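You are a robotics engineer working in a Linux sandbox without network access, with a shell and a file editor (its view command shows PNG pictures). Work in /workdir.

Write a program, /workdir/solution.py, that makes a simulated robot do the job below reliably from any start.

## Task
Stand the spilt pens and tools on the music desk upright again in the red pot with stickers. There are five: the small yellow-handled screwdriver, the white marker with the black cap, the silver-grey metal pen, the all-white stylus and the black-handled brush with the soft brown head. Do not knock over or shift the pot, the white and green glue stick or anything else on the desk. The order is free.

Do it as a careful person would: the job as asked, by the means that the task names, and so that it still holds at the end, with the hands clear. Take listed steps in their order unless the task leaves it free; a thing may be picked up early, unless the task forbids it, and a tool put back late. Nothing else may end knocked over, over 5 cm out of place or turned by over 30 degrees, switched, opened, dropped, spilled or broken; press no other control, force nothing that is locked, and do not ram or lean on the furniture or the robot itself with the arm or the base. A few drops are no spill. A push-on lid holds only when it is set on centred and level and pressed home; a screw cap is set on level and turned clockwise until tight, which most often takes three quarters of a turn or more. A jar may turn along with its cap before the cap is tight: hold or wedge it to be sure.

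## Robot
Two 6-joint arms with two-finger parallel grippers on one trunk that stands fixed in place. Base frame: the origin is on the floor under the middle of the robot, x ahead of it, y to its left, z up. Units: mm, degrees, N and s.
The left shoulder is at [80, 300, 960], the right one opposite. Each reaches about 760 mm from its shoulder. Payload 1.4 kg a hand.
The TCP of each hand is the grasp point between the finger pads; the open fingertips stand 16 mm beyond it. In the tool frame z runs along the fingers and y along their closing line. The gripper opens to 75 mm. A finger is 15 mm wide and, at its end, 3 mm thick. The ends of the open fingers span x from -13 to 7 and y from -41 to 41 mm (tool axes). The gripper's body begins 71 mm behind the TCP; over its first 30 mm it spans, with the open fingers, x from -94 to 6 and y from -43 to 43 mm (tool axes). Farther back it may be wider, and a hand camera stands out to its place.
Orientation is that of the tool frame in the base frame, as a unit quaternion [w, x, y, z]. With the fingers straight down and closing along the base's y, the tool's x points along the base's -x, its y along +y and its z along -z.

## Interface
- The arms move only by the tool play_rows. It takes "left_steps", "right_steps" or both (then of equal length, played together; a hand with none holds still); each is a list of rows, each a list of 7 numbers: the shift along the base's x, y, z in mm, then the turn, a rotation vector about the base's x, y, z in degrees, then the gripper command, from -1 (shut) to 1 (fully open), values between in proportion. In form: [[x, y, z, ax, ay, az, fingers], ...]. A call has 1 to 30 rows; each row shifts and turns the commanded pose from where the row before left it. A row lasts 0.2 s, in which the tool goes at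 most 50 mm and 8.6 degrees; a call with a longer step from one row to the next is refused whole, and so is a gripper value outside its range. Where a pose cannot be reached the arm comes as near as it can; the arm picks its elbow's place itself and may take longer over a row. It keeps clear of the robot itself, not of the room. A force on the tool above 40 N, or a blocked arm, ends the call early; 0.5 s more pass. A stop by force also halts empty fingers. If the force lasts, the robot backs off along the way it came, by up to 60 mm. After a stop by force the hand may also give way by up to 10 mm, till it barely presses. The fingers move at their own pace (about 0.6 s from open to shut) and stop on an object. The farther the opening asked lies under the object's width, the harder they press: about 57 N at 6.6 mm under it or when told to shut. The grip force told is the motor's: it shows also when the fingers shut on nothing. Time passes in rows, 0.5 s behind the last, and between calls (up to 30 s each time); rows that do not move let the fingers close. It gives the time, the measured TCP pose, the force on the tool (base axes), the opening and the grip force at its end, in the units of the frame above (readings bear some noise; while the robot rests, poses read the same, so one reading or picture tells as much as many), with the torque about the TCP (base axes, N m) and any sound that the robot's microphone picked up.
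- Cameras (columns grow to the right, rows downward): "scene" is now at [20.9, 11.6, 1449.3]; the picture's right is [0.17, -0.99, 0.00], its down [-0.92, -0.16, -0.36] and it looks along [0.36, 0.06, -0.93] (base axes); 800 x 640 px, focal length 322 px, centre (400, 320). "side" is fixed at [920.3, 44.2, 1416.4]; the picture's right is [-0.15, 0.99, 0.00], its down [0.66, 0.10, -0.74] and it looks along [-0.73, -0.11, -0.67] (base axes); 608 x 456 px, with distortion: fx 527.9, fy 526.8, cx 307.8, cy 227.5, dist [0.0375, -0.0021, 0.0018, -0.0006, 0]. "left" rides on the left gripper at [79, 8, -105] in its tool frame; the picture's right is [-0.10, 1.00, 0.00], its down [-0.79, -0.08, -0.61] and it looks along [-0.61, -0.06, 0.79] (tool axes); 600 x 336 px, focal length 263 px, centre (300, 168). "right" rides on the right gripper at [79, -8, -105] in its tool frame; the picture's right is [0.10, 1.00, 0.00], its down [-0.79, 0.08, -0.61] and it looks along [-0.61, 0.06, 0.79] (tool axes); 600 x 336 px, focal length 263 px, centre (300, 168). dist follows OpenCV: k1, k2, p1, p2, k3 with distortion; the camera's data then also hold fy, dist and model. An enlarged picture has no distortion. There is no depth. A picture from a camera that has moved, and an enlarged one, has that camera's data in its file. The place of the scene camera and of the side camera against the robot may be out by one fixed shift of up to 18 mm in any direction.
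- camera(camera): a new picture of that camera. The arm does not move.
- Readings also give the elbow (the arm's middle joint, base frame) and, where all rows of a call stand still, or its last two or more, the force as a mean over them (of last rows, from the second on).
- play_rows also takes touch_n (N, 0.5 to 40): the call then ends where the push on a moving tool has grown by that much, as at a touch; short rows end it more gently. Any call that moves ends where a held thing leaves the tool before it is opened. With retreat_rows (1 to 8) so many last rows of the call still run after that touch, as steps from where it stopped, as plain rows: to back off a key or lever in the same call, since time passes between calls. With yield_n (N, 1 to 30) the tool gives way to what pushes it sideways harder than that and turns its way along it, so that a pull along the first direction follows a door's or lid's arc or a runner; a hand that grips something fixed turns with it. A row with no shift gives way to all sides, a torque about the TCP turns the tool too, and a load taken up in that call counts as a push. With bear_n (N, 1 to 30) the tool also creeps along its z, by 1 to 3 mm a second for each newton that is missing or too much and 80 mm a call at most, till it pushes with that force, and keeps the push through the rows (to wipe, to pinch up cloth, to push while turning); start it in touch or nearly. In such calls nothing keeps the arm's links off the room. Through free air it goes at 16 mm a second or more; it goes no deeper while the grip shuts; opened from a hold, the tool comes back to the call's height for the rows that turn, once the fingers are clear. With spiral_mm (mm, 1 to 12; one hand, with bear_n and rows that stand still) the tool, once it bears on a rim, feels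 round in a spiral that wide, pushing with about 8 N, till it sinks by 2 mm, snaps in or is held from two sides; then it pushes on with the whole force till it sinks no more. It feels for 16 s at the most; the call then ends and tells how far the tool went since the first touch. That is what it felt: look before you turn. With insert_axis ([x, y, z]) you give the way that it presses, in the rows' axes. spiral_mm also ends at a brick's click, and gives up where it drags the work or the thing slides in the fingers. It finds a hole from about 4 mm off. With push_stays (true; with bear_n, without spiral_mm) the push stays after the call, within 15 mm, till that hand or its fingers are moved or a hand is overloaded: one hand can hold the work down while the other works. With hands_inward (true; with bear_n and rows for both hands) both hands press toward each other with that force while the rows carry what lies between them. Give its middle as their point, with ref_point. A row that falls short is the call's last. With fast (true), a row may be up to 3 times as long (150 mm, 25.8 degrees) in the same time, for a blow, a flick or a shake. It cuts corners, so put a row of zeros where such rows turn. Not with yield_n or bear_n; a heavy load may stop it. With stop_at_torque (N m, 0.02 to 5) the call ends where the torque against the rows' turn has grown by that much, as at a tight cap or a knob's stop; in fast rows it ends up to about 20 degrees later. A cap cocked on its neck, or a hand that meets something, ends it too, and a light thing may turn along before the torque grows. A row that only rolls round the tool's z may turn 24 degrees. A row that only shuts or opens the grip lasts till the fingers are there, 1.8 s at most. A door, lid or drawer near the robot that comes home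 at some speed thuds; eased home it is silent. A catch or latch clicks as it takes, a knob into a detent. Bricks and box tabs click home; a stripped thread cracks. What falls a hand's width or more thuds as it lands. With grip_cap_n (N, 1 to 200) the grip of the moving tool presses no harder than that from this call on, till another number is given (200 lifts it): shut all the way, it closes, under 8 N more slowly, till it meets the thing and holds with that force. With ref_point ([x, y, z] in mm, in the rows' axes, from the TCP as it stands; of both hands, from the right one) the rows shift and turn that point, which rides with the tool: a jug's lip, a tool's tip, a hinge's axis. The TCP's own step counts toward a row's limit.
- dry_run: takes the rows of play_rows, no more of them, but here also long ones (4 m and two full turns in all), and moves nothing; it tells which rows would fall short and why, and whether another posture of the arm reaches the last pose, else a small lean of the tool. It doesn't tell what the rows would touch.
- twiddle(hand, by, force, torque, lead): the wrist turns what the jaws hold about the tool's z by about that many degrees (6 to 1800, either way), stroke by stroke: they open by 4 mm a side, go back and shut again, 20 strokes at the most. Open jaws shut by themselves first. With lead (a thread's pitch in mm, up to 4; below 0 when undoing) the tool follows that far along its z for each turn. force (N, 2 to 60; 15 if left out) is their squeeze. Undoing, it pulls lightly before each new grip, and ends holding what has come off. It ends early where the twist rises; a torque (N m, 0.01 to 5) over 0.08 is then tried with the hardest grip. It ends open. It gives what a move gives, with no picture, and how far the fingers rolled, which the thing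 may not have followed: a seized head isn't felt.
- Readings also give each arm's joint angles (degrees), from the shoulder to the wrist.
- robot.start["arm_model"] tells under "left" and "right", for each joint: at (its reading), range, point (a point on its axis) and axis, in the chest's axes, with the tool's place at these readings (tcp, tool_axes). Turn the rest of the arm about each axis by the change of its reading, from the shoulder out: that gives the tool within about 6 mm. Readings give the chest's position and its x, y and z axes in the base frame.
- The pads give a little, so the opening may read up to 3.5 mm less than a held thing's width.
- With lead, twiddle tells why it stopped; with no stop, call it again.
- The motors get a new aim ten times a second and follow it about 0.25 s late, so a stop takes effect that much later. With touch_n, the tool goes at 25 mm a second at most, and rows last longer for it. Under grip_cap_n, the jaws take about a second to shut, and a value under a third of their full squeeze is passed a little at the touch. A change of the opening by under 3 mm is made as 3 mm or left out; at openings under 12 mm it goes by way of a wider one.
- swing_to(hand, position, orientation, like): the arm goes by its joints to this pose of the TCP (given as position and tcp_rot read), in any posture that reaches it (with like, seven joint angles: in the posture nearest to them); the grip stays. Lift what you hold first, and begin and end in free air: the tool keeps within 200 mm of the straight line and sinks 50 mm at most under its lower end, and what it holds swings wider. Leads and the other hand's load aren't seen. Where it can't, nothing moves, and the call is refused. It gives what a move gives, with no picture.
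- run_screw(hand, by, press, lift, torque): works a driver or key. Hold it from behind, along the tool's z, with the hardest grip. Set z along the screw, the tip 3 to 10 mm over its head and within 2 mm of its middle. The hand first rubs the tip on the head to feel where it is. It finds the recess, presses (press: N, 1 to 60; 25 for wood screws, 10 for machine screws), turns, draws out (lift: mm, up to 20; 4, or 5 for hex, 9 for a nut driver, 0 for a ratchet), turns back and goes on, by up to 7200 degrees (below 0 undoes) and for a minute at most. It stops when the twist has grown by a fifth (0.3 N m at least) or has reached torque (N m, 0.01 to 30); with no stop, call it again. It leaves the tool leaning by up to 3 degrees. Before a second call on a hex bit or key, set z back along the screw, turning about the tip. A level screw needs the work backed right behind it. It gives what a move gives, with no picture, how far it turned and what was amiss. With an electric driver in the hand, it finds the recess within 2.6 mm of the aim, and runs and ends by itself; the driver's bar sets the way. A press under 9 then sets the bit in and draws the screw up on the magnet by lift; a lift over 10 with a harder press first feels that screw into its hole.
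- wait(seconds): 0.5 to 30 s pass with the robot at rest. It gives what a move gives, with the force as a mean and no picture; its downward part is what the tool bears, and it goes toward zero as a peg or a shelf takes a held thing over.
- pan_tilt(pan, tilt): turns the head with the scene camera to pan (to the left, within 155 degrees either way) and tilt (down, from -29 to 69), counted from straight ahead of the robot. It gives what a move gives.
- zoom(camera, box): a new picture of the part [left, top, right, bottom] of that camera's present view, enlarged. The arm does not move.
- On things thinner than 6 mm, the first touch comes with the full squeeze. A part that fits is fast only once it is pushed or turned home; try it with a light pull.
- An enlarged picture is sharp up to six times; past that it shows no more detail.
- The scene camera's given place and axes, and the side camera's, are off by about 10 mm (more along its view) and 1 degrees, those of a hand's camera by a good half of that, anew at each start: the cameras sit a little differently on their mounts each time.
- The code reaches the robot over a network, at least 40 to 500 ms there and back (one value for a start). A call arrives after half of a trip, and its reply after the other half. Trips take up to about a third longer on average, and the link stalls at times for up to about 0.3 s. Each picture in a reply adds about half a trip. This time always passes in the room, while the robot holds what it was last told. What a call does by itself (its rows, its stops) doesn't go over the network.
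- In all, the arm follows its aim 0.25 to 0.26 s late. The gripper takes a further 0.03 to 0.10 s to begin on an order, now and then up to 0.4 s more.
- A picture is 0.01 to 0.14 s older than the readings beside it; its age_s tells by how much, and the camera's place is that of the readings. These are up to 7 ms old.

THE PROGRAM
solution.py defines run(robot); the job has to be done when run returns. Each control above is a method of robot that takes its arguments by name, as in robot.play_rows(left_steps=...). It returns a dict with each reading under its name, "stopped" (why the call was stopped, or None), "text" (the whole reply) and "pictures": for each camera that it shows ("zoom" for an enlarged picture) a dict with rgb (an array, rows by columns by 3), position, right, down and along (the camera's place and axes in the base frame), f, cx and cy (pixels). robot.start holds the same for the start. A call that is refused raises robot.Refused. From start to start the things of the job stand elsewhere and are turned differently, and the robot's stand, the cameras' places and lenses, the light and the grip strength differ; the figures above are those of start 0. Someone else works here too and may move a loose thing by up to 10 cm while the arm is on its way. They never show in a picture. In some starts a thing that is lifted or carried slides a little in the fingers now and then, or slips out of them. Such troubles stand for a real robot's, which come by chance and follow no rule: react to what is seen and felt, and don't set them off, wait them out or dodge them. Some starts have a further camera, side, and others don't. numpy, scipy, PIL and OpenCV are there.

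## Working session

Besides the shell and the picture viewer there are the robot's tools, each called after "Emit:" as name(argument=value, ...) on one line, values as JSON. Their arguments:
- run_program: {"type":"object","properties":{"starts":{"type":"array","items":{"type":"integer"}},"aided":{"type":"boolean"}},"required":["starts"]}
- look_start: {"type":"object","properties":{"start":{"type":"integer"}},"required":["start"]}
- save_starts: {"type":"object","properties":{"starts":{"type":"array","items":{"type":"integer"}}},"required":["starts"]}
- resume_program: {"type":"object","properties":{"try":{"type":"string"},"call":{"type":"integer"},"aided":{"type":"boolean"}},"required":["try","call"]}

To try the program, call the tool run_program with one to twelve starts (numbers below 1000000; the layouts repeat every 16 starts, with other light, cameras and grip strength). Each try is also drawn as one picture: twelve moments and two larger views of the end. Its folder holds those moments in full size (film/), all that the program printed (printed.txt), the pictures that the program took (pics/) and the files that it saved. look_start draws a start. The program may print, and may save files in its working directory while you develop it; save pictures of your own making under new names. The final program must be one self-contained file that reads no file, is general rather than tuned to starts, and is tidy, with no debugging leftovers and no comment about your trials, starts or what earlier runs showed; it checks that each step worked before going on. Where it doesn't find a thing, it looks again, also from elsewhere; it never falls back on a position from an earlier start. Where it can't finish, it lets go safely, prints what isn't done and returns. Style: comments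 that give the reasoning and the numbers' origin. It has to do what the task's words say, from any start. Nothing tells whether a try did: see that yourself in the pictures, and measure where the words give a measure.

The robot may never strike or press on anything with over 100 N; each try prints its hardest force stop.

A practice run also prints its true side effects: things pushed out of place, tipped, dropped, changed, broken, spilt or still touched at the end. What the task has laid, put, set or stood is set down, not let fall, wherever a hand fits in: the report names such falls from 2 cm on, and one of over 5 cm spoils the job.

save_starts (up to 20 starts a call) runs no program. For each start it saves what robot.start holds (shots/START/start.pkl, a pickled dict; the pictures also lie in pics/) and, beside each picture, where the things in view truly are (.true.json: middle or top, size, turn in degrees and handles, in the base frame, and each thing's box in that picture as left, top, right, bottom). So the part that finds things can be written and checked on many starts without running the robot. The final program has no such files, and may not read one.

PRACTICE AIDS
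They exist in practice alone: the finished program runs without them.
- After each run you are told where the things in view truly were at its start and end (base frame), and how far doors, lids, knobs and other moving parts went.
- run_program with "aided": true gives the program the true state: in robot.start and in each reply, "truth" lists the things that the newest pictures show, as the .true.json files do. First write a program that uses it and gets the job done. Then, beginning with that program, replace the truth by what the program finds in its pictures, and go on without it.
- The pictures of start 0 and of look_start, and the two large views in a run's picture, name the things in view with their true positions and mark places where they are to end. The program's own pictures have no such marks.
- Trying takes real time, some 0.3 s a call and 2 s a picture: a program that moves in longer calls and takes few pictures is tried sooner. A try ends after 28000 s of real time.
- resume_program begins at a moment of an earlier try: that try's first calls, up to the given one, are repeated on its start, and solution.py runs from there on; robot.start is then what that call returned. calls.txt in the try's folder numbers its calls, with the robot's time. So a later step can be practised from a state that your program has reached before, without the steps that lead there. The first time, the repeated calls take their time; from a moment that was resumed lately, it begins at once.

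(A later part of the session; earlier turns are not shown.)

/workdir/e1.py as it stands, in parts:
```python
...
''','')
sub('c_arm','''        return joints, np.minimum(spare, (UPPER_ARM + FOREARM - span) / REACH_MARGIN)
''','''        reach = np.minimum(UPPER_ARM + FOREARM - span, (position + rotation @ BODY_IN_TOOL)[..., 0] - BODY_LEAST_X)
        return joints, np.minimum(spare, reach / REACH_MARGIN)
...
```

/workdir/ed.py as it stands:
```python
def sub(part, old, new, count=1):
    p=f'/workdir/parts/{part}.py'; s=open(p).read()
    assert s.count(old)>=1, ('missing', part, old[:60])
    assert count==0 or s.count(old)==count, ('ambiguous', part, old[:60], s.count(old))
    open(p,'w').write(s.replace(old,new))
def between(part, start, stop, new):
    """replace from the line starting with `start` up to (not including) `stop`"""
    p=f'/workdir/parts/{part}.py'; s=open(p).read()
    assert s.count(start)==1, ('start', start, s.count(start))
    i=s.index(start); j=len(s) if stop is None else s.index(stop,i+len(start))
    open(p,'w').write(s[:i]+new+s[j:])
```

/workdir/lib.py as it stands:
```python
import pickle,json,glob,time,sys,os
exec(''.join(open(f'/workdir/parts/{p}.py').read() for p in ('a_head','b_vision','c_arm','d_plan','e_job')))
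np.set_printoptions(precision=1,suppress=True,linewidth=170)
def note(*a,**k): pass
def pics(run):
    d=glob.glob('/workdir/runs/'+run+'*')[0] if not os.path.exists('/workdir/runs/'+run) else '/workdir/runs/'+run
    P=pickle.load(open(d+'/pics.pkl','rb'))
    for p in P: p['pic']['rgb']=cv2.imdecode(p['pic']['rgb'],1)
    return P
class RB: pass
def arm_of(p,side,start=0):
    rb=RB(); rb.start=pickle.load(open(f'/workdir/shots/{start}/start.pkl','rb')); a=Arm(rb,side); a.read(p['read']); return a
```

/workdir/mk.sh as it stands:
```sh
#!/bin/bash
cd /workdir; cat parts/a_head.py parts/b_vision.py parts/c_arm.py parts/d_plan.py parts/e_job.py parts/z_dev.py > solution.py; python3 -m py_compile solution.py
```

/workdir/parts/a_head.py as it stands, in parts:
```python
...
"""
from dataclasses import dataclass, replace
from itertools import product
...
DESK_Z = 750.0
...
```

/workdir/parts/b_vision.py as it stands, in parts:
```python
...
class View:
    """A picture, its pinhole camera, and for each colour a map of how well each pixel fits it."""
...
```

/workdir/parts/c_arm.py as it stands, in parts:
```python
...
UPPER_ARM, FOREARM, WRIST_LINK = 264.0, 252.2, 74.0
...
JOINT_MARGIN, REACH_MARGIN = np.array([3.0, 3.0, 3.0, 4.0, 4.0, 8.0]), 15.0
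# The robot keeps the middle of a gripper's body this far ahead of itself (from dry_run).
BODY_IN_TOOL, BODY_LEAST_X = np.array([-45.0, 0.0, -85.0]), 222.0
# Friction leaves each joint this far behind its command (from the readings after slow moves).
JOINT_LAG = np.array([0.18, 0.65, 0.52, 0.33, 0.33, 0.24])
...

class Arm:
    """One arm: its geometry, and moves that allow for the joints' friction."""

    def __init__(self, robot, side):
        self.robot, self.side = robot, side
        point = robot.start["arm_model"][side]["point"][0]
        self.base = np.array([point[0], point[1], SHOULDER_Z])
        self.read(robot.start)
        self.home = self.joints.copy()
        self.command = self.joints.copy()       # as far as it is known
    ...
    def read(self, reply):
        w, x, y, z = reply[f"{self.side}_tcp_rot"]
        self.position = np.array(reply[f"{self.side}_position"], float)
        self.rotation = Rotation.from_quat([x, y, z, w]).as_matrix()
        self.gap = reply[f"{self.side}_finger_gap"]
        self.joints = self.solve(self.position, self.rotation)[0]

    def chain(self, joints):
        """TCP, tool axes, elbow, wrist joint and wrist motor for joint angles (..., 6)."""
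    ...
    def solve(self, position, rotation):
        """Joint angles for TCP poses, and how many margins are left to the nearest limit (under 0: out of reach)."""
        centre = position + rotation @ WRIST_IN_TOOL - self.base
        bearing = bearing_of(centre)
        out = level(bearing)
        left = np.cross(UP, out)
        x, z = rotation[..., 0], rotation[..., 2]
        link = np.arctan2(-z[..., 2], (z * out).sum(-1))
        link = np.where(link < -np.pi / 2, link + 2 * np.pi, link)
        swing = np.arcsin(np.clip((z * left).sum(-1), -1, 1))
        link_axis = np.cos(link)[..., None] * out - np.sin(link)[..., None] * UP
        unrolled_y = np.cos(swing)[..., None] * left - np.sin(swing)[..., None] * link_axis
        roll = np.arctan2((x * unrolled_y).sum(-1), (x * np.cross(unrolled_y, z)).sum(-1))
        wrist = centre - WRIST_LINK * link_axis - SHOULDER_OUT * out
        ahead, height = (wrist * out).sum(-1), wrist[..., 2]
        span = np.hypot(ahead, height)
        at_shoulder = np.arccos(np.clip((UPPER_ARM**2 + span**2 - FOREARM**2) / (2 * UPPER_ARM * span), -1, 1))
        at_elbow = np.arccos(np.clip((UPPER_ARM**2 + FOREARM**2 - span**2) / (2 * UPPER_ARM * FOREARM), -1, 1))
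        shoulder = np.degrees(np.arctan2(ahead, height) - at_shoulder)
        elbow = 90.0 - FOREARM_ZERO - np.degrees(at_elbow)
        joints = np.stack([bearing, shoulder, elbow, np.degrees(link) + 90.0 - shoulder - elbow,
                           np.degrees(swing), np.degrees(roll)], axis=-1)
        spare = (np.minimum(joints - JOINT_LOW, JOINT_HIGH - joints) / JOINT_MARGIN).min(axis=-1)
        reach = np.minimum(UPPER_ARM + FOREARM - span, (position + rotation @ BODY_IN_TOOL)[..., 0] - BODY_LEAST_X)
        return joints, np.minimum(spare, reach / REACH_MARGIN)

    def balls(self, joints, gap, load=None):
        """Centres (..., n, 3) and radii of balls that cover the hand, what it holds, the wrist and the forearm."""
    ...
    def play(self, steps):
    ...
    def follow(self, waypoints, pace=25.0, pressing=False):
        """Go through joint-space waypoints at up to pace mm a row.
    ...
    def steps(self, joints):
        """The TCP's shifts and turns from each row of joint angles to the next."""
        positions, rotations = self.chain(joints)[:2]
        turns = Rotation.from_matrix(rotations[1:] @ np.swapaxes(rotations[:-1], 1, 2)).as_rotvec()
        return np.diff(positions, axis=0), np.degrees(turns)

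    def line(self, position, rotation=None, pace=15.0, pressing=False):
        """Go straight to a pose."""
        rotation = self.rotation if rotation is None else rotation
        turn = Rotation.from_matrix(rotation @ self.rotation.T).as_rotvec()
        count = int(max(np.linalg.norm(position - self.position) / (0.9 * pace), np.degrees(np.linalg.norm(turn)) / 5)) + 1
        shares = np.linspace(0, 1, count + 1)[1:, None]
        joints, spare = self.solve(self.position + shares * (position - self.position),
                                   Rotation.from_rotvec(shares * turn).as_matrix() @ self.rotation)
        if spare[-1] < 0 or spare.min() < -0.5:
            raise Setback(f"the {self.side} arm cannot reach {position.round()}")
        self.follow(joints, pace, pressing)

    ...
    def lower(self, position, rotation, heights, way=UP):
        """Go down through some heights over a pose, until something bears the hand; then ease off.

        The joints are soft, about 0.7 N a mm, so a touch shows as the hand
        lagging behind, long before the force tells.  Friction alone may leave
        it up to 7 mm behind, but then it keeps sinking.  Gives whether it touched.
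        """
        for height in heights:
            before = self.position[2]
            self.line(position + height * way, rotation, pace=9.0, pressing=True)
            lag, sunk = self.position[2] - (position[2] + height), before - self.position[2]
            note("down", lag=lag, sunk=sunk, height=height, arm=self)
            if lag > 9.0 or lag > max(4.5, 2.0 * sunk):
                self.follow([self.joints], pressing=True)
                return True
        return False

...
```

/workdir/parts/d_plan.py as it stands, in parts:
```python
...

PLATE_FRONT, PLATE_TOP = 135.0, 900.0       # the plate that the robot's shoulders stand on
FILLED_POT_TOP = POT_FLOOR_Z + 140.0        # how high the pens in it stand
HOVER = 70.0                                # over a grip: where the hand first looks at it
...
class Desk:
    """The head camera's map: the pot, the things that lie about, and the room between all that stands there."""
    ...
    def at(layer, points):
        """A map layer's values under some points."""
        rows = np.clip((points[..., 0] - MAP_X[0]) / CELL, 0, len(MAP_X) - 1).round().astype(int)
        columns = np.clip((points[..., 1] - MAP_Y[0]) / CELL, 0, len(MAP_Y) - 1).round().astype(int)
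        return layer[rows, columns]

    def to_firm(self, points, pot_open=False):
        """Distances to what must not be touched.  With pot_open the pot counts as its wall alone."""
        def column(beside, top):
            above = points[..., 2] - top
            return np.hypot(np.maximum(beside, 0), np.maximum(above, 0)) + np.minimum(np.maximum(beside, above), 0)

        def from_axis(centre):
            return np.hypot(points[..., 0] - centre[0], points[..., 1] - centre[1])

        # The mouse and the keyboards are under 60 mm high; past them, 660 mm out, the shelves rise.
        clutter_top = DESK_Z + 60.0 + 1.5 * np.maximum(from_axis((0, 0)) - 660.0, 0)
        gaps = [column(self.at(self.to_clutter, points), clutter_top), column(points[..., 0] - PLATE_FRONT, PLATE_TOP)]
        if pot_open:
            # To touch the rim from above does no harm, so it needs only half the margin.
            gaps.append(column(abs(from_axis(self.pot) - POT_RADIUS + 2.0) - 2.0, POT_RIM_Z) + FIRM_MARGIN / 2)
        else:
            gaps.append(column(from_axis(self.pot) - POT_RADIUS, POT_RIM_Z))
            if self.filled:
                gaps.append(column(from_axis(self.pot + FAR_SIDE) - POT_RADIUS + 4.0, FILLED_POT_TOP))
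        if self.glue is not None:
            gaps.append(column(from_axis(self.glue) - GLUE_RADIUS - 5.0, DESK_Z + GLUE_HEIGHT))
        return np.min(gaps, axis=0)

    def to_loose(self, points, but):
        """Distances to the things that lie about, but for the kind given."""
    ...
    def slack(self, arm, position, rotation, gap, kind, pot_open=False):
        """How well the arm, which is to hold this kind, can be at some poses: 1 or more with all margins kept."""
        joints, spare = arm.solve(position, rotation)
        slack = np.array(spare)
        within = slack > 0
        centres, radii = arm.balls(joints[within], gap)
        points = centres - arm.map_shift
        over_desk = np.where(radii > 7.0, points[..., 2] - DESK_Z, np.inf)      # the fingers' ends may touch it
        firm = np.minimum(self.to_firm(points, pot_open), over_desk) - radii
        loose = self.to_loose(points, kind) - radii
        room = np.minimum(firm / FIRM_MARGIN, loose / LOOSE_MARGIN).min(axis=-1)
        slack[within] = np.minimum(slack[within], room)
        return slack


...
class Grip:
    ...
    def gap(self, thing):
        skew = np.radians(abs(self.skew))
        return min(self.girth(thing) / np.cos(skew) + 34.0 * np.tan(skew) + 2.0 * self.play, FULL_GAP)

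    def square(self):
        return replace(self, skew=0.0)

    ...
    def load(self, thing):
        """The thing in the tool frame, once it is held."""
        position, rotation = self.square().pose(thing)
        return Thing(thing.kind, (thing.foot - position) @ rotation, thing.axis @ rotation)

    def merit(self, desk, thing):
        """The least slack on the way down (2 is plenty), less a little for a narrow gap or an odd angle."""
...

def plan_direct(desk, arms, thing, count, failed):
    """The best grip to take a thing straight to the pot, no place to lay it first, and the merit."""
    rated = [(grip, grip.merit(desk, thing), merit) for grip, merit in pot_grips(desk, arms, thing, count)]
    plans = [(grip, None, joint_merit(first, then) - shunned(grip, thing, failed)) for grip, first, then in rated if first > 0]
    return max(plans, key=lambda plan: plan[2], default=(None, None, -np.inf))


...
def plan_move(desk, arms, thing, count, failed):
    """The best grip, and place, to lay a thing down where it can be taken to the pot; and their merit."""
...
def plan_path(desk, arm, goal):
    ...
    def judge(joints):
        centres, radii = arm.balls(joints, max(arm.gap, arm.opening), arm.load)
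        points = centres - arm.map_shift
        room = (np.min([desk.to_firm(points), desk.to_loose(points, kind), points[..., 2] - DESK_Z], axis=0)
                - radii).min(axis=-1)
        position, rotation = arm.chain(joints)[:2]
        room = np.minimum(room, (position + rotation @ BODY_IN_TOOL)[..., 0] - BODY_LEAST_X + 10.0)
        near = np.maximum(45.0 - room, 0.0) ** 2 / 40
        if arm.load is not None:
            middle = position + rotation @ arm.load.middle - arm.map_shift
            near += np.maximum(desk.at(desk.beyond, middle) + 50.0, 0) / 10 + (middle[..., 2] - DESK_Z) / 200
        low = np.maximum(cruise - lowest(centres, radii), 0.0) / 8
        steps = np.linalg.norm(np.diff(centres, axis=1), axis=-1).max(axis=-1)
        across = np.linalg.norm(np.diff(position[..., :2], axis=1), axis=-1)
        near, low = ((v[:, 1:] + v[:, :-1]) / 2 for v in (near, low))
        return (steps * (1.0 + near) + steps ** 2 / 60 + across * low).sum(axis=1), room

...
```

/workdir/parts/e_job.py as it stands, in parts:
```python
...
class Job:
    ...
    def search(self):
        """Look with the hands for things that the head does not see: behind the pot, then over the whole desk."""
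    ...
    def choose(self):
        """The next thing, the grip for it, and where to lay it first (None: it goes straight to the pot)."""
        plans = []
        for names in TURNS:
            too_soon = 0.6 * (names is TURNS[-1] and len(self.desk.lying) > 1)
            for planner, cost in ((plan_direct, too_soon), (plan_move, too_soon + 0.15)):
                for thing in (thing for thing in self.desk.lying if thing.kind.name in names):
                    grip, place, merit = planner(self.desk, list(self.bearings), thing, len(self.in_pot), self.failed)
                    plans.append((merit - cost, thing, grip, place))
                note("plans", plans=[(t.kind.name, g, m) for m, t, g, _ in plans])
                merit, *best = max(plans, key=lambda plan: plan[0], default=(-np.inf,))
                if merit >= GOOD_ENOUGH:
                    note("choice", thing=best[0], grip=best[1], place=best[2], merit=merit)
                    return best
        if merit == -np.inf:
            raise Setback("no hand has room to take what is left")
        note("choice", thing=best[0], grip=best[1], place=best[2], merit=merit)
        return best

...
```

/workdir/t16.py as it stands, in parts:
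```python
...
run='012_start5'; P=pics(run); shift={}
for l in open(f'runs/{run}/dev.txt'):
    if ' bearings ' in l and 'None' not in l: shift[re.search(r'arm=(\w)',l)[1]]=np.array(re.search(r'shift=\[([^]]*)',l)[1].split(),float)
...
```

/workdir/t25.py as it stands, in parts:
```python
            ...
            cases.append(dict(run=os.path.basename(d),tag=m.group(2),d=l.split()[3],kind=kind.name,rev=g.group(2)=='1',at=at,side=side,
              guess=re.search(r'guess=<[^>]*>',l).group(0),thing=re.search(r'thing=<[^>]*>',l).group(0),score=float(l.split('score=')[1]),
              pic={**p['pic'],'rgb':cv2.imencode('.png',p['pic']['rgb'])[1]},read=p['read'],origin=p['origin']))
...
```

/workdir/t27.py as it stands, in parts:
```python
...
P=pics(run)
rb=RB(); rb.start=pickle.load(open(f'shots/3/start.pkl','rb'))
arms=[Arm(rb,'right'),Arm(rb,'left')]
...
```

```bash
cd /workdir && cat > e2.py <<'EOF'
exec(open('ed.py').read())
sub('c_arm','''# The robot keeps the middle of a gripper's body this far ahead of itself (from dry_run).
BODY_IN_TOOL, BODY_LEAST_X = np.array([-45.0, 0.0, -85.0]), 222.0
''','''# The plate that the shoulders stand on, and how far the robot keeps its hands from it (fitted to dry_run).
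PLATE_FRONT, PLATE_TOP, PLATE_BERTH = 136.0, 847.0, 30.0
''')
sub('c_arm','''        reach = np.minimum(UPPER_ARM + FOREARM - span, (position + rotation @ BODY_IN_TOOL)[..., 0] - BODY_LEAST_X)
        return joints, np.minimum(spare, reach / REACH_MARGIN)
''','''        return joints, np.minimum(spare, (UPPER_ARM + FOREARM - span) / REACH_MARGIN)
''')
sub('c_arm','''class Arm:
''','''def to_block(beside, above):
    """Distances to an upright block, from how far points lie outside of its wall and over its top."""
    return np.hypot(np.maximum(beside, 0), np.maximum(above, 0)) + np.minimum(np.maximum(beside, above), 0)


def to_plate(points):
    return to_block(points[..., 0] - PLATE_FRONT, points[..., 2] - PLATE_TOP)


class Arm:
''')
sub('c_arm','''        if spare[-1] < 0 or spare.min() < -0.5:
''','''        centres, radii = self.balls(joints[-1], self.gap)
        if spare[-1] < 0 or spare.min() < -0.5 or (to_plate(centres) - radii).min() < PLATE_BERTH - 3.0:
''')
sub('d_plan','''PLATE_FRONT, PLATE_TOP = 135.0, 900.0       # the plate that the robot's shoulders stand on
''','')
sub('d_plan','''            above = points[..., 2] - top
            return np.hypot(np.maximum(beside, 0), np.maximum(above, 0)) + np.minimum(np.maximum(beside, above), 0)
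''','''            return to_block(beside, points[..., 2] - top)
''')
sub('d_plan','''column(points[..., 0] - PLATE_FRONT, PLATE_TOP)]''','''to_plate(points)]''')
sub('d_plan','''        firm = np.minimum(self.to_firm(points, pot_open), over_desk) - radii
''','''        firm = np.min([self.to_firm(points, pot_open), over_desk, to_plate(centres) - PLATE_BERTH], axis=0) - radii
''')
sub('d_plan','''        room = (np.min([desk.to_firm(points), desk.to_loose(points, kind), points[..., 2] - DESK_Z], axis=0)
                - radii).min(axis=-1)
        position, rotation = arm.chain(joints)[:2]
        room = np.minimum(room, (position + rotation @ BODY_IN_TOOL)[..., 0] - BODY_LEAST_X + 10.0)
''','''        room = (np.min([desk.to_firm(points), desk.to_loose(points, kind), points[..., 2] - DESK_Z,
                        to_plate(centres) - PLATE_BERTH + 10.0], axis=0) - radii).min(axis=-1)
        position, rotation = arm.chain(joints)[:2]
''')
EOF
python3 e2.py && ./mk.sh && cat > t30.py <<'EOF'
exec(open('lib.py').read())
import re
np.set_printoptions(precision=0,suppress=True,linewidth=170)
rb=RB(); rb.start=pickle.load(open(f'shots/3/start.pkl','rb'))
for run in sys.argv[1:]:
    P=pics(run); txt=open(f'runs/{run}/dev.txt').read()
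    sh=[np.array([float(v) for v in m.split()]) for m in re.findall(r"shifts  shift=\[([^\]]*)\]",txt)]
    arms=[Arm(rb,'right'),Arm(rb,'left')]
    for a,s in zip(arms,sh): a.map_shift=s
    p=[q for q in P if q['n']==3][0]
    desk=Desk(View(p['pic']),set(),False)
    t=[t for t in desk.lying if t.kind.name.startswith('screw')][0]
    out=[]
    for filled in (False,True):
        desk.filled=filled
        if filled: desk.lying=[t]; desk.to_cover=desk.to_clutter
        for a in arms:
            g,pl,m=plan_move(desk,[a,arms[1-arms.index(a)]],t,0,[]) if False else plan_move(desk,arms,t,0,[(b,t.at(s),t.axis*d) for b in arms if b is not a for s in np.arange(0,131,5) for d in (1,-1)])
            if g: out.append(f"{'F' if filled else 'E'} {g.arm.side[0]} f{int(g.flipped)} at{g.at:.0f} t{g.tilt:.0f} r{g.roll:.0f} s{g.skew:.0f} m{m:.2f} first{g.merit(desk,t):.2f} lay{g.square().merit(desk,pl):.2f}")
    print(run[4:],' | '.join(out))
EOF
python3 t30.py 023_start67 023_start83 023_start99 023_start115 020_start51 018_start35
```

```text
start67 E r f0 at70 t10 r0 s-45 m0.43 first0.35 lay1.28 | E l f1 at24 t10 r8 s0 m0.71 first0.79 lay0.81 | F r f0 at70 t10 r0 s-45 m0.50 first0.35 lay1.44 | F l f1 at12 t20 r0 s0 m0.56 first0.53 lay1.30
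start83 E r f1 at12 t10 r0 s-25 m0.39 first0.47 lay1.23 | E l f1 at12 t10 r0 s25 m0.55 first0.67 lay0.61 | F r f1 at12 t10 r0 s-25 m0.43 first0.36 lay1.35 | F l f0 at70 t0 r0 s-45 m0.26 first0.13 lay1.26
start99 E r f1 at12 t10 r0 s-25 m0.42 first0.51 lay1.18 | E l f1 at12 t10 r0 s25 m0.57 first0.75 lay0.98 | F r f1 at24 t0 r0 s-25 m0.39 first0.29 lay1.24 | F l f1 at12 t20 r8 s0 m0.57 first0.57 lay1.07
start115 E r f1 at12 t10 r0 s-25 m0.69 first0.85 lay0.87 | E l f1 at24 t10 r0 s0 m0.71 first0.85 lay1.18 | F r f1 at24 t0 r0 s-25 m0.46 first0.38 lay1.26 | F l f1 at12 t20 r0 s0 m0.61 first0.59 lay1.30
start51 E r f1 at12 t10 r0 s-25 m0.62 first0.74 lay0.81 | E l f1 at12 t10 r0 s25 m0.65 first0.75 lay1.16 | F r f0 at70 t10 r0 s-45 m0.58 first0.44 lay1.44 | F l f1 at12 t20 r0 s25 m0.61 first0.59 lay1.20
start35 E r f1 at12 t0 r0 s-25 m0.23 first0.28 lay1.17 | E l f1 at12 t10 r0 s25 m0.56 first0.75 lay0.81 | F r f1 at24 t-10 r0 s-25 m0.24 first0.13 lay1.24 | F r f1 at12 t10 r0 s-25 m-1.89 first0.11 lay1.25
```

```bash
cd /workdir && cat > e3.py <<'EOF'
exec(open('ed.py').read())
sub('a_head','''from dataclasses import''','''from copy import copy
from dataclasses import''')
sub('d_plan','''def plan_direct(''','''def urgency(desk, grip, thing):
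    """What a plan gains because its grip is so near the pot that there will be less room once things stand in it."""
    later = copy(desk)
    later.filled = True
    return 0.0 if grip is None else min(grip.merit(desk, thing) - grip.merit(later, thing), 0.3)


def plan_direct(''')
sub('e_job','''plans.append((merit - cost, thing, grip, place))''','''plans.append((merit - cost + urgency(self.desk, grip, thing), thing, grip, place))''')
EOF
python3 e3.py && ./mk.sh && grep -E "^#12[0-8] " runs/023_start83/dev.txt | sed -E 's/ +/ /g; s/ guess=<[^>]*>//; s/ ms\[[^]]*\]//' | cut -c1-170; python3 - <<'EOF'
import re,glob,numpy as np
v=[]
for f in glob.glob('/workdir/runs/0[12][038]_*/dev.txt'):
    for l in open(f):
        m=re.search(r"gripped +arm=(\w) p\[([^\]]*)\] gap([\d.]+).*desk_z=([-\d.]+)",l)
        if m: v.append((f.split('/')[3],m[1],float(m[3]),float(m[4])))
print(len(v),[x for x in v if x[2]<3])
for a in 'rl': print(a,np.percentile([x[3] for x in v if x[1]==a],[0,5,25,50,75,95,100]))
EOF
```

```text
#121 t202 sight d028 arm=r p[286.4 -0.2 793.6] gap29.2 q[48. 52. 76. 65. 1. 45.] thing=<stylu foot[167.2 -11.5 754.5] b3.9 z0.00> score=1.00
#123 t204 sight d029 arm=r p[284.6 -3.2 780.9] gap29.2 q[48. 53. 78. 62. 1. 45.] thing=<stylu foot[167.9 -12.7 754.5] b3.6 z0.00> score=1.00
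#124 t205 down lag=2.18 sunk=8.80 height=4.00 arm=r p[288.6 -1.7 772.1] gap29.2 q[47. 54. 78. 61. 1. 44.]
#125 t206 down lag=5.18 sunk=1.00 height=0.00 arm=r p[288. -1.9 771.1] gap29.2 q[47. 54. 77. 61. 1. 44.]
#127 t207 sight d030 arm=r p[288.6 -1. 773.4] gap29.2 q[47. 54. 77. 61. 1. 44.] thing=<stylu foot[165.1 -13.1 762. ] b3.5 z0.00> score=1.00
#128 t208 gripped arm=r p[289.5 0. 775.9] gap0.0 q[47. 54. 76. 62. 1. 44.] desk_z=7.48 aside=3.23
#128 t208 setback trouble=the fingers missed it arm=r p[289.5 0. 775.9] gap0.0 q[47. 54. 76. 62. 1. 44.]
190 [('023_start83', 'r', 0.0, 7.48), ('010_start3', 'l', 0.0, 8.52), ('010_start3', 'l', 0.0, 6.32), ('010_start3', 'l', 0.0, 8.72), ('010_start3', 'l', 0.0, 5.72)]
r [-0.5    1.488  4.13   5.78   6.98  10.64  11.66 ]
l [-4.74   0.844  1.93   3.78   6.82  13.78  19.48 ]
```

```bash
cd /workdir && python3 - <<'EOF'
import re,glob,numpy as np
v=[]
for f in sorted(glob.glob('/workdir/runs/0[12][038]_*/dev.txt')):
    if '010_' in f or '013_' in f: continue
    zs={}
    for l in open(f):
        m=re.search(r" (down|sight|gripped) .*?arm=(\w) p\[([^\]]*)\] gap([\d.]+)",l)
        if not m: continue
        zs[m[1]]=float(m[3].split()[2])
        if m[1]=='down': lag=float(re.search(r"lag=([-\d.]+)",l)[1])
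        if m[1]=='sight': nm=re.search(r"thing=<(\w+)",l)[1]
        if m[1]=='gripped': v.append((nm,zs['sight']-zs['down'],zs['gripped']-zs['sight'],float(m[4]),lag))
for nm in ('screw','marke','metal','stylu','brush'):
    a=np.array([x[1:] for x in v if x[0]==nm]); print(nm,len(a),*[np.percentile(a[:,k],[0,10,50,90,100]).round(1) for k in range(3)])
print(sorted([(round(x[1]+x[2],1),x[3]) for x in v if x[0]=='stylu']))
EOF
```

```text
Traceback (most recent call last):
  File "<stdin>", line 10, in <module>
TypeError: 'NoneType' object is not subscriptable
```

```bash
cd /workdir && python3 - <<'EOF'
import re,glob,numpy as np
v=[]
for f in sorted(glob.glob('/workdir/runs/018_*/dev.txt')+glob.glob('/workdir/runs/02[03]_*/dev.txt')):
    zs={}
    for l in open(f):
        m=re.search(r" (down|sight|gripped) .*?arm=(\w) p\[([^\]]*)\] gap([\d.]+)",l)
        if not m: continue
        zs[m[1]]=float(m[3].split()[2])
        if m[1]=='sight': nm=re.search(r"thing=<(\w+)",l)[1]
        if m[1]=='gripped': v.append((nm,zs['sight']-zs['down'],zs['gripped']-zs['sight'],float(m[4])))
for nm in ('screw','marke','metal','stylu','brush'):
    a=np.array([x[1:] for x in v if x[0]==nm]); print(nm,len(a),*[np.percentile(a[:,k],[0,10,50,90,100]).round(1) for k in range(3)])
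print(sorted([(round(x[1],1),round(x[2],1),x[3]) for x in v if x[0]=='stylu']))
EOF
```

```text
screw 37 [0.2 0.6 1.  1.6 5.6] [-1.3 -0.4 -0.1  0.5  1.2] [ 9.9 10.5 10.6 10.7 10.8]
marke 28 [0.3 0.4 0.8 2.  4.6] [-0.5 -0.3  0.   0.2  2. ] [ 8.9  9.   9.2  9.6 10.8]
metal 28 [0.7 0.9 1.  1.7 3. ] [-0.3 -0.2  0.   0.5  1.4] [8.  8.1 8.2 8.3 8.4]
stylu 29 [0.5 0.6 1.1 1.6 2.3] [-0.6 -0.4  0.   0.8  2.5] [0.  6.8 7.1 7.3 7.5]
brush 49 [0.3 0.6 1.1 2.1 2.9] [-0.8 -0.3  0.1  2.3  5.4] [11.5 12.  20.2 24.8 26.6]
[(0.5, 0.0, 7.0), (0.5, 0.0, 7.3), (0.5, 1.0, 7.2), (0.6, 0.1, 7.3), (0.7, -0.6, 7.3), (0.7, -0.2, 7.0), (0.7, 0.5, 7.0), (0.8, -0.1, 7.1), (0.8, 0.0, 7.2), (0.8, 0.3, 7.2), (0.9, -0.2, 7.2), (0.9, -0.2, 7.2), (0.9, 0.1, 7.0), (1.0, -0.1, 7.5), (1.1, -0.4, 7.0), (1.1, 0.2, 7.0), (1.1, 0.6, 7.1), (1.2, -0.5, 7.1), (1.2, -0.5, 7.2), (1.2, 0.0, 6.8), (1.2, 0.4, 6.9), (1.3, -0.1, 7.2), (1.3, 0.0, 7.2), (1.3, 1.2, 7.0), (1.5, -0.1, 7.0), (1.6, 0.5, 6.6), (1.7, 0.7, 7.0), (2.0, 0.4, 6.5), (2.3, 2.5, 0.0)]
```

```bash
cd /workdir && cat > e4.py <<'EOF'
exec(open('ed.py').read())
sub('c_arm','''                self.follow([self.joints], pressing=True)
''','''                # Eased off altogether it would spring back by up to 2 mm, too much for a thin pen.
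                pressed, self.command = self.command, self.joints + 0.3 * (self.command - self.joints)
                self.play(np.hstack(self.steps(np.array([pressed, self.command]))))
''')
EOF
python3 e4.py && ./mk.sh && python3 -c "exec(open('lib.py').read())" && cat > res.sh <<'EOF'
#!/bin/bash
for d in runs/$1_*; do echo "$(basename $d): $(grep -c choice $d/dev.txt) steps; $(tr '\n' ';' < $d/printed.txt | cut -c1-300)"; done
EOF
chmod +x res.sh
```

```text
(no output)
```

Emit:
run_program(starts=[67,83,99,35,131], aided=true)

```text
start 67: the program ran to its end; ended at 516 s after 293 calls; force stops 0; side effects: none; picture: runs/025_start67/film.png
truly, at the start (base frame, mm): make-up brush middle [491.0, 29.0, 766.0], turned -169.0 degrees; pen pot middle [381.0, -112.0, 805.0], turned 158.0 degrees; small screwdriver middle [245.0, -140.0, 756.0], turned -90.0 degrees; fine marker middle [270.0, 60.0, 756.0], turned -90.0 degrees; steel pen middle [247.0, 35.0, 755.0], turned -90.0 degrees; stylus middle [243.0, -17.0, 754.0], turned -90.0 degrees; keypad slash key middle [352.0, 311.0, 777.0], slid to -0.0 (shut 0.0, open 4.0); keypad star key middle [352.0, 293.0, 777.0], slid to -0.0 (shut 0.0, open 4.0); keypad number-lock key middle [352.0, 330.0, 777.0], slid to -0.0 (shut 0.0, open 4.0); keypad minus key middle [352.0, 274.0, 777.0], slid to -0.0 (shut 0.0, open 4.0); pause key middle [379.0, 354.0, 777.0], slid to -0.0 (shut 0.0, open 4.0); keypad eight key middle [333.0, 312.0, 777.0], slid to -0.0 (shut 0.0, open 4.0); keypad nine key middle [333.0, 293.0, 777.0], slid to -0.0 (shut 0.0, open 4.0); page-up key middle [352.0, 354.0, 777.0], slid to -0.0 (shut 0.0, open 4.0); keypad seven key middle [333.0, 331.0, 777.0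], slid to -0.0 (shut 0.0, open 4.0); scroll key middle [379.0, 373.0, 777.0], slid to -0.0 (shut 0.0, open 4.0)
truly, at the end (base frame, mm): make-up brush middle [381.0, -124.0, 834.0], turned -20.0 degrees; pen pot middle [379.0, -111.0, 805.0], turned 158.0 degrees; small screwdriver middle [380.0, -108.0, 810.0], turned -52.0 degrees; fine marker middle [389.0, -94.0, 819.0], turned -143.0 degrees; steel pen middle [394.0, -126.0, 822.0], turned -43.0 degrees; stylus middle [377.0, -97.0, 815.0], turned -62.0 degrees; keypad star key middle [352.0, 293.0, 777.0], slid to -0.0 (shut 0.0, open 4.0); keypad slash key middle [352.0, 311.0, 777.0], slid to -0.0 (shut 0.0, open 4.0); keypad minus key middle [352.0, 274.0, 777.0], slid to -0.0 (shut 0.0, open 4.0); keypad number-lock key middle [352.0, 330.0, 777.0], slid to -0.0 (shut 0.0, open 4.0); pause key middle [379.0, 354.0, 777.0], slid to -0.0 (shut 0.0, open 4.0); keypad nine key middle [333.0, 293.0, 777.0], slid to -0.0 (shut 0.0, open 4.0); keypad eight key middle [333.0, 312.0, 777.0], slid to -0.0 (shut 0.0, open 4.0); page-up key middle [352.0, 354.0, 777.0], slid to -0.0 (shut 0.0, open 4.0); keypad seven key middle [333.0, 331.0, 777.0], slid to -0.0 (shut 0.0, open 4.0); scroll key middle [379.0, 373.0, 777.0], slid to -0.0 (shut 0.0, open 4.0)
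truly, parts that move: keypad slash key slides from 0 (shut) to 4 (open) mm: -0 at the start, -0 to -0 on the way, -0 at the end; keypad star key slides from 0 (shut) to 4 (open) mm: -0 at the start, -0 to -0 on the way, -0 at the end; keypad number-lock key slides from 0 (shut) to 4 (open) mm: -0 at the start, -0 to -0 on the way, -0 at the end; keypad minus key slides from 0 (shut) to 4 (open) mm: -0 at the start, -0 to -0 on the way, -0 at the end; pause key slides from 0 (shut) to 4 (open) mm: -0 at the start, -0 to -0 on the way, -0 at the end; keypad eight key slides from 0 (shut) to 4 (open) mm: -0 at the start, -0 to -0 on the way, -0 at the end; keypad nine key slides from 0 (shut) to 4 (open) mm: -0 at the start, -0 to -0 on the way, -0 at the end; page-up key slides from 0 (shut) to 4 (open) mm: -0 at the start, -0 to -0 on the way, -0 at the end
All five stand in the pot.

start 83: the program ran to its end; ended at 507 s after 314 calls; force stops 0; side effects: none; picture: runs/025_start83/film.png
truly, at the start (base frame, mm): make-up brush middle [491.0, 29.0, 766.0], turned -169.0 degrees; pen pot middle [381.0, -112.0, 805.0], turned 158.0 degrees; small screwdriver middle [245.0, -140.0, 756.0], turned -90.0 degrees; fine marker middle [270.0, 60.0, 756.0], turned -90.0 degrees; steel pen middle [247.0, 35.0, 755.0], turned -90.0 degrees; stylus middle [243.0, -17.0, 754.0], turned -90.0 degrees; keypad slash key middle [352.0, 311.0, 777.0], slid to -0.0 (shut 0.0, open 4.0); keypad star key middle [352.0, 293.0, 777.0], slid to -0.0 (shut 0.0, open 4.0); keypad number-lock key middle [352.0, 330.0, 777.0], slid to -0.0 (shut 0.0, open 4.0); keypad minus key middle [352.0, 274.0, 777.0], slid to -0.0 (shut 0.0, open 4.0); pause key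 middle [379.0, 354.0, 777.0], slid to -0.0 (shut 0.0, open 4.0); keypad eight key middle [333.0, 312.0, 777.0], slid to -0.0 (shut 0.0, open 4.0); keypad nine key middle [333.0, 293.0, 777.0], slid to -0.0 (shut 0.0, open 4.0); page-up key middle [352.0, 354.0, 777.0], slid to -0.0 (shut 0.0, open 4.0); keypad seven key middle [333.0, 331.0, 777.0], slid to -0.0 (shut 0.0, open 4.0); scroll key middle [379.0, 373.0, 777.0], slid to -0.0 (shut 0.0, open 4.0)
truly, at the end (base frame, mm): make-up brush middle [390.0, -124.0, 834.0], turned -12.0 degrees; pen pot middle [385.0, -111.0, 805.0], turned 158.0 degrees; small screwdriver middle [385.0, -91.0, 812.0], turned 4.0 degrees; fine marker middle [391.0, -101.0, 817.0], turned -126.0 degrees; steel pen middle [402.0, -126.0, 822.0], turned -42.0 degrees; stylus middle [391.0, -111.0, 812.0], turned -45.0 degrees; keypad star key middle [352.0, 293.0, 777.0], slid to -0.0 (shut 0.0, open 4.0); keypad slash key middle [352.0, 311.0, 777.0], slid to -0.0 (shut 0.0, open 4.0); keypad minus key middle [352.0, 274.0, 777.0], slid to -0.0 (shut 0.0, open 4.0); keypad number-lock key middle [352.0, 330.0, 777.0], slid to -0.0 (shut 0.0, open 4.0); pause key middle [379.0, 354.0, 777.0], slid to -0.0 (shut 0.0, open 4.0); keypad nine key middle [333.0, 293.0, 777.0], slid to -0.0 (shut 0.0, open 4.0); keypad eight key middle [333.0, 312.0, 777.0], slid to -0.0 (shut 0.0, open 4.0); page-up key middle [352.0, 354.0, 777.0], slid to -0.0 (shut 0.0, open 4.0); keypad seven key middle [333.0, 331.0, 777.0], slid to -0.0 (shut 0.0, open 4.0); scroll key middle [379.0, 373.0, 777.0], slid to -0.0 (shut 0.0, open 4.0)
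truly, parts that move: keypad slash key slides from 0 (shut) to 4 (open) mm: -0 at the start, -0 to -0 on the way, -0 at the end; keypad star key slides from 0 (shut) to 4 (open) mm: -0 at the start, -0 to -0 on the way, -0 at the end; keypad number-lock key slides from 0 (shut) to 4 (open) mm: -0 at the start, -0 to -0 on the way, -0 at the end; keypad minus key slides from 0 (shut) to 4 (open) mm: -0 at the start, -0 to -0 on the way, -0 at the end; pause key slides from 0 (shut) to 4 (open) mm: -0 at the start, -0 to -0 on the way, -0 at the end; keypad eight key slides from 0 (shut) to 4 (open) mm: -0 at the start, -0 to -0 on the way, -0 at the end; keypad nine key slides from 0 (shut) to 4 (open) mm: -0 at the start, -0 to -0 on the way, -0 at the end; page-up key slides from 0 (shut) to 4 (open) mm: -0 at the start, -0 to -0 on the way, -0 at the end
screwdriver: it is no longer under the fingers
All five stand in the pot.

start 99: the program ran to its end; ended at 559 s after 299 calls; force stops 0; side effects: none; picture: runs/025_start99/film.png
truly, at the start (base frame, mm): make-up brush middle [491.0, 29.0, 766.0], turned -169.0 degrees; pen pot middle [381.0, -112.0, 805.0], turned 158.0 degrees; small screwdriver middle [245.0, -140.0, 756.0], turned -90.0 degrees; fine marker middle [270.0, 60.0, 756.0], turned -90.0 degrees; steel pen middle [247.0, 35.0, 755.0], turned -90.0 degrees; stylus middle [243.0, -17.0, 754.0], turned -90.0 degrees; keypad slash key middle [352.0, 311.0, 777.0], slid to -0.0 (shut 0.0, open 4.0); keypad star key middle [352.0, 293.0, 777.0], slid to -0.0 (shut 0.0, open 4.0); keypad number-lock key middle [352.0, 330.0, 777.0], slid to -0.0 (shut 0.0, open 4.0); keypad minus key middle [352.0, 274.0, 777.0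], slid to -0.0 (shut 0.0, open 4.0); pause key middle [379.0, 354.0, 777.0], slid to -0.0 (shut 0.0, open 4.0); keypad eight key middle [333.0, 312.0, 777.0], slid to -0.0 (shut 0.0, open 4.0); keypad nine key middle [333.0, 293.0, 777.0], slid to -0.0 (shut 0.0, open 4.0); page-up key middle [352.0, 354.0, 777.0], slid to -0.0 (shut 0.0, open 4.0); keypad seven key middle [333.0, 331.0, 777.0], slid to -0.0 (shut 0.0, open 4.0); scroll key middle [379.0, 373.0, 777.0], slid to -0.0 (shut 0.0, open 4.0)
truly, at the end (base frame, mm): make-up brush middle [384.0, -133.0, 836.0], turned -8.0 degrees; pen pot middle [381.0, -112.0, 805.0], turned 158.0 degrees; small screwdriver middle [382.0, -106.0, 810.0], turned -152.0 degrees; fine marker middle [389.0, -118.0, 817.0], turned -48.0 degrees; steel pen middle [392.0, -96.0, 825.0], turned -85.0 degrees; stylus middle [399.0, -94.0, 818.0], turned -127.0 degrees; keypad star key middle [352.0, 293.0, 777.0], slid to -0.0 (shut 0.0, open 4.0); keypad slash key middle [352.0, 311.0, 777.0], slid to -0.0 (shut 0.0, open 4.0); keypad minus key middle [352.0, 274.0, 777.0], slid to -0.0 (shut 0.0, open 4.0); keypad number-lock key middle [352.0, 330.0, 777.0], slid to -0.0 (shut 0.0, open 4.0); pause key middle [379.0, 354.0, 777.0], slid to -0.0 (shut 0.0, open 4.0); keypad nine key middle [333.0, 293.0, 777.0], slid to -0.0 (shut 0.0, open 4.0); keypad eight key middle [333.0, 312.0, 777.0], slid to -0.0 (shut 0.0, open 4.0); page-up key middle [352.0, 354.0, 777.0], slid to -0.0 (shut 0.0, open 4.0); keypad seven key middle [333.0, 331.0, 777.0], slid to -0.0 (shut 0.0, open 4.0); scroll key middle [379.0, 373.0, 777.0], slid to -0.0 (shut 0.0, open 4.0)
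truly, parts that move: keypad slash key slides from 0 (shut) to 4 (open) mm: -0 at the start, -0 to -0 on the way, -0 at the end; keypad star key slides from 0 (shut) to 4 (open) mm: -0 at the start, -0 to -0 on the way, -0 at the end; keypad number-lock key slides from 0 (shut) to 4 (open) mm: -0 at the start, -0 to -0 on the way, -0 at the end; keypad minus key slides from 0 (shut) to 4 (open) mm: -0 at the start, -0 to -0 on the way, -0 at the end; pause key slides from 0 (shut) to 4 (open) mm: -0 at the start, -0 to -0 on the way, -0 at the end; keypad eight key slides from 0 (shut) to 4 (open) mm: -0 at the start, -0 to -0 on the way, -0 at the end; keypad nine key slides from 0 (shut) to 4 (open) mm: -0 at the start, -0 to -0 on the way, -0 at the end; page-up key slides from 0 (shut) to 4 (open) mm: -0 at the start, -0 to -0 on the way, -0 at the end
screwdriver: it is not where it was
the left arm stopped: it fell short
All five stand in the pot.

start 35: the program ran to its end; ended at 387 s after 278 calls; force stops 0; side effects: none; picture: runs/025_start35/film.png
truly, at the start (base frame, mm): make-up brush middle [491.0, 29.0, 766.0], turned -169.0 degrees; pen pot middle [381.0, -112.0, 805.0], turned 158.0 degrees; small screwdriver middle [245.0, -140.0, 756.0], turned -90.0 degrees; fine marker middle [270.0, 60.0, 756.0], turned -90.0 degrees; steel pen middle [247.0, 35.0, 755.0], turned -90.0 degrees; stylus middle [243.0, -17.0, 754.0], turned -90.0 degrees; keypad slash key middle [352.0, 311.0, 777.0], slid to -0.0 (shut 0.0, open 4.0); keypad star key middle [352.0, 293.0, 777.0], slid to -0.0 (shut 0.0, open 4.0); keypad number-lock key middle [352.0, 330.0, 777.0], slid to -0.0 (shut 0.0, open 4.0); pause key middle [379.0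, 354.0, 777.0], slid to -0.0 (shut 0.0, open 4.0); keypad minus key middle [352.0, 274.0, 777.0], slid to -0.0 (shut 0.0, open 4.0); keypad eight key middle [333.0, 312.0, 777.0], slid to -0.0 (shut 0.0, open 4.0); keypad nine key middle [333.0, 293.0, 777.0], slid to -0.0 (shut 0.0, open 4.0); page-up key middle [352.0, 354.0, 777.0], slid to -0.0 (shut 0.0, open 4.0); keypad seven key middle [333.0, 331.0, 777.0], slid to -0.0 (shut 0.0, open 4.0); scroll key middle [379.0, 373.0, 777.0], slid to -0.0 (shut 0.0, open 4.0)
truly, at the end (base frame, mm): make-up brush middle [471.0, -91.0, 837.0], turned -11.0 degrees; pen pot middle [474.0, -82.0, 805.0], turned 160.0 degrees; small screwdriver middle [475.0, -82.0, 810.0], turned -68.0 degrees; fine marker middle [481.0, -99.0, 819.0], turned -21.0 degrees; steel pen middle [485.0, -66.0, 821.0], turned -97.0 degrees; stylus middle [484.0, -74.0, 814.0], turned -68.0 degrees; keypad star key middle [352.0, 293.0, 777.0], slid to -0.0 (shut 0.0, open 4.0); keypad slash key middle [352.0, 311.0, 777.0], slid to -0.0 (shut 0.0, open 4.0); keypad minus key middle [352.0, 274.0, 777.0], slid to -0.0 (shut 0.0, open 4.0); keypad number-lock key middle [352.0, 330.0, 777.0], slid to -0.0 (shut 0.0, open 4.0); pause key middle [379.0, 354.0, 777.0], slid to -0.0 (shut 0.0, open 4.0); keypad nine key middle [333.0, 293.0, 777.0], slid to -0.0 (shut 0.0, open 4.0); keypad eight key middle [333.0, 312.0, 777.0], slid to -0.0 (shut 0.0, open 4.0); page-up key middle [352.0, 354.0, 777.0], slid to -0.0 (shut 0.0, open 4.0); keypad seven key middle [333.0, 331.0, 777.0], slid to -0.0 (shut 0.0, open 4.0); scroll key middle [379.0, 373.0, 777.0], slid to -0.0 (shut 0.0, open 4.0)
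truly, parts that move: keypad slash key slides from 0 (shut) to 4 (open) mm: -0 at the start, -0 to -0 on the way, -0 at the end; keypad star key slides from 0 (shut) to 4 (open) mm: -0 at the start, -0 to -0 on the way, -0 at the end; keypad number-lock key slides from 0 (shut) to 4 (open) mm: -0 at the start, -0 to -0 on the way, -0 at the end; pause key slides from 0 (shut) to 4 (open) mm: -0 at the start, -0 to -0 on the way, -0 at the end; keypad minus key slides from 0 (shut) to 4 (open) mm: -0 at the start, -0 to -0 on the way, -0 at the end; keypad eight key slides from 0 (shut) to 4 (open) mm: -0 at the start, -0 to -0 on the way, -0 at the end; keypad nine key slides from 0 (shut) to 4 (open) mm: -0 at the start, -0 to -0 on the way, -0 at the end; page-up key slides from 0 (shut) to 4 (open) mm: -0 at the start, -0 to -0 on the way, -0 at the end
All five stand in the pot.

start 131: the program ran to its end; ended at 478 s after 302 calls; force stops 0; side effects: none; picture: runs/025_start131/film.png
truly, at the start (base frame, mm): make-up brush middle [491.0, 29.0, 766.0], turned -169.0 degrees; pen pot middle [381.0, -112.0, 805.0], turned 158.0 degrees; small screwdriver middle [245.0, -140.0, 756.0], turned -90.0 degrees; fine marker middle [270.0, 60.0, 756.0], turned -90.0 degrees; steel pen middle [247.0, 35.0, 755.0], turned -90.0 degrees; stylus middle [243.0, -17.0, 754.0], turned -90.0 degrees; keypad star key middle [352.0, 293.0, 777.0], slid to -0.0 (shut 0.0, open 4.0); keypad slash key middle [352.0, 311.0, 777.0], slid to -0.0 (shut 0.0, open 4.0); keypad minus key middle [352.0, 274.0, 777.0], slid to -0.0 (shut 0.0, open 4.0); keypad number-lock key middle [352.0, 330.0, 777.0], slid to -0.0 (shut 0.0, open 4.0); pause key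 middle [379.0, 354.0, 777.0], slid to -0.0 (shut 0.0, open 4.0); keypad nine key middle [333.0, 293.0, 777.0], slid to -0.0 (shut 0.0, open 4.0); keypad eight key middle [333.0, 312.0, 777.0], slid to -0.0 (shut 0.0, open 4.0); keypad seven key middle [333.0, 331.0, 777.0], slid to -0.0 (shut 0.0, open 4.0); page-up key middle [352.0, 354.0, 777.0], slid to -0.0 (shut 0.0, open 4.0); mouse cord middle [421.0, 301.0, 755.0]
truly, at the end (base frame, mm): make-up brush middle [371.0, -102.0, 829.0], turned 119.0 degrees; pen pot middle [385.0, -112.0, 805.0], turned 160.0 degrees; small screwdriver middle [386.0, -98.0, 813.0], turned 109.0 degrees; fine marker middle [392.0, -111.0, 816.0], turned -139.0 degrees; steel pen middle [403.0, -105.0, 823.0], turned -92.0 degrees; stylus middle [389.0, -137.0, 816.0], turned -34.0 degrees; keypad star key middle [352.0, 293.0, 777.0], slid to -0.0 (shut 0.0, open 4.0); keypad slash key middle [352.0, 311.0, 777.0], slid to -0.0 (shut 0.0, open 4.0); keypad minus key middle [352.0, 274.0, 777.0], slid to -0.0 (shut 0.0, open 4.0); keypad number-lock key middle [352.0, 330.0, 777.0], slid to -0.0 (shut 0.0, open 4.0); pause key middle [379.0, 354.0, 777.0], slid to -0.0 (shut 0.0, open 4.0); keypad nine key middle [333.0, 293.0, 777.0], slid to -0.0 (shut 0.0, open 4.0); keypad eight key middle [333.0, 312.0, 777.0], slid to -0.0 (shut 0.0, open 4.0); keypad seven key middle [333.0, 331.0, 777.0], slid to -0.0 (shut 0.0, open 4.0); page-up key middle [352.0, 354.0, 777.0], slid to -0.0 (shut 0.0, open 4.0); mouse cord middle [421.0, 301.0, 755.0]
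truly, parts that move: keypad star key slides from 0 (shut) to 4 (open) mm: -0 at the start, -0 to -0 on the way, -0 at the end; keypad slash key slides from 0 (shut) to 4 (open) mm: -0 at the start, -0 to -0 on the way, -0 at the end; keypad minus key slides from 0 (shut) to 4 (open) mm: -0 at the start, -0 to -0 on the way, -0 at the end; keypad number-lock key slides from 0 (shut) to 4 (open) mm: -0 at the start, -0 to -0 on the way, -0 at the end; pause key slides from 0 (shut) to 4 (open) mm: -0 at the start, -0 to -0 on the way, -0 at the end; keypad nine key slides from 0 (shut) to 4 (open) mm: -0 at the start, -0 to -0 on the way, -0 at the end; keypad eight key slides from 0 (shut) to 4 (open) mm: -0 at the start, -0 to -0 on the way, -0 at the end; keypad seven key slides from 0 (shut) to 4 (open) mm: -0 at the start, -0 to -0 on the way, -0 at the end
screwdriver: it is no longer under the fingers
All five stand in the pot.
```

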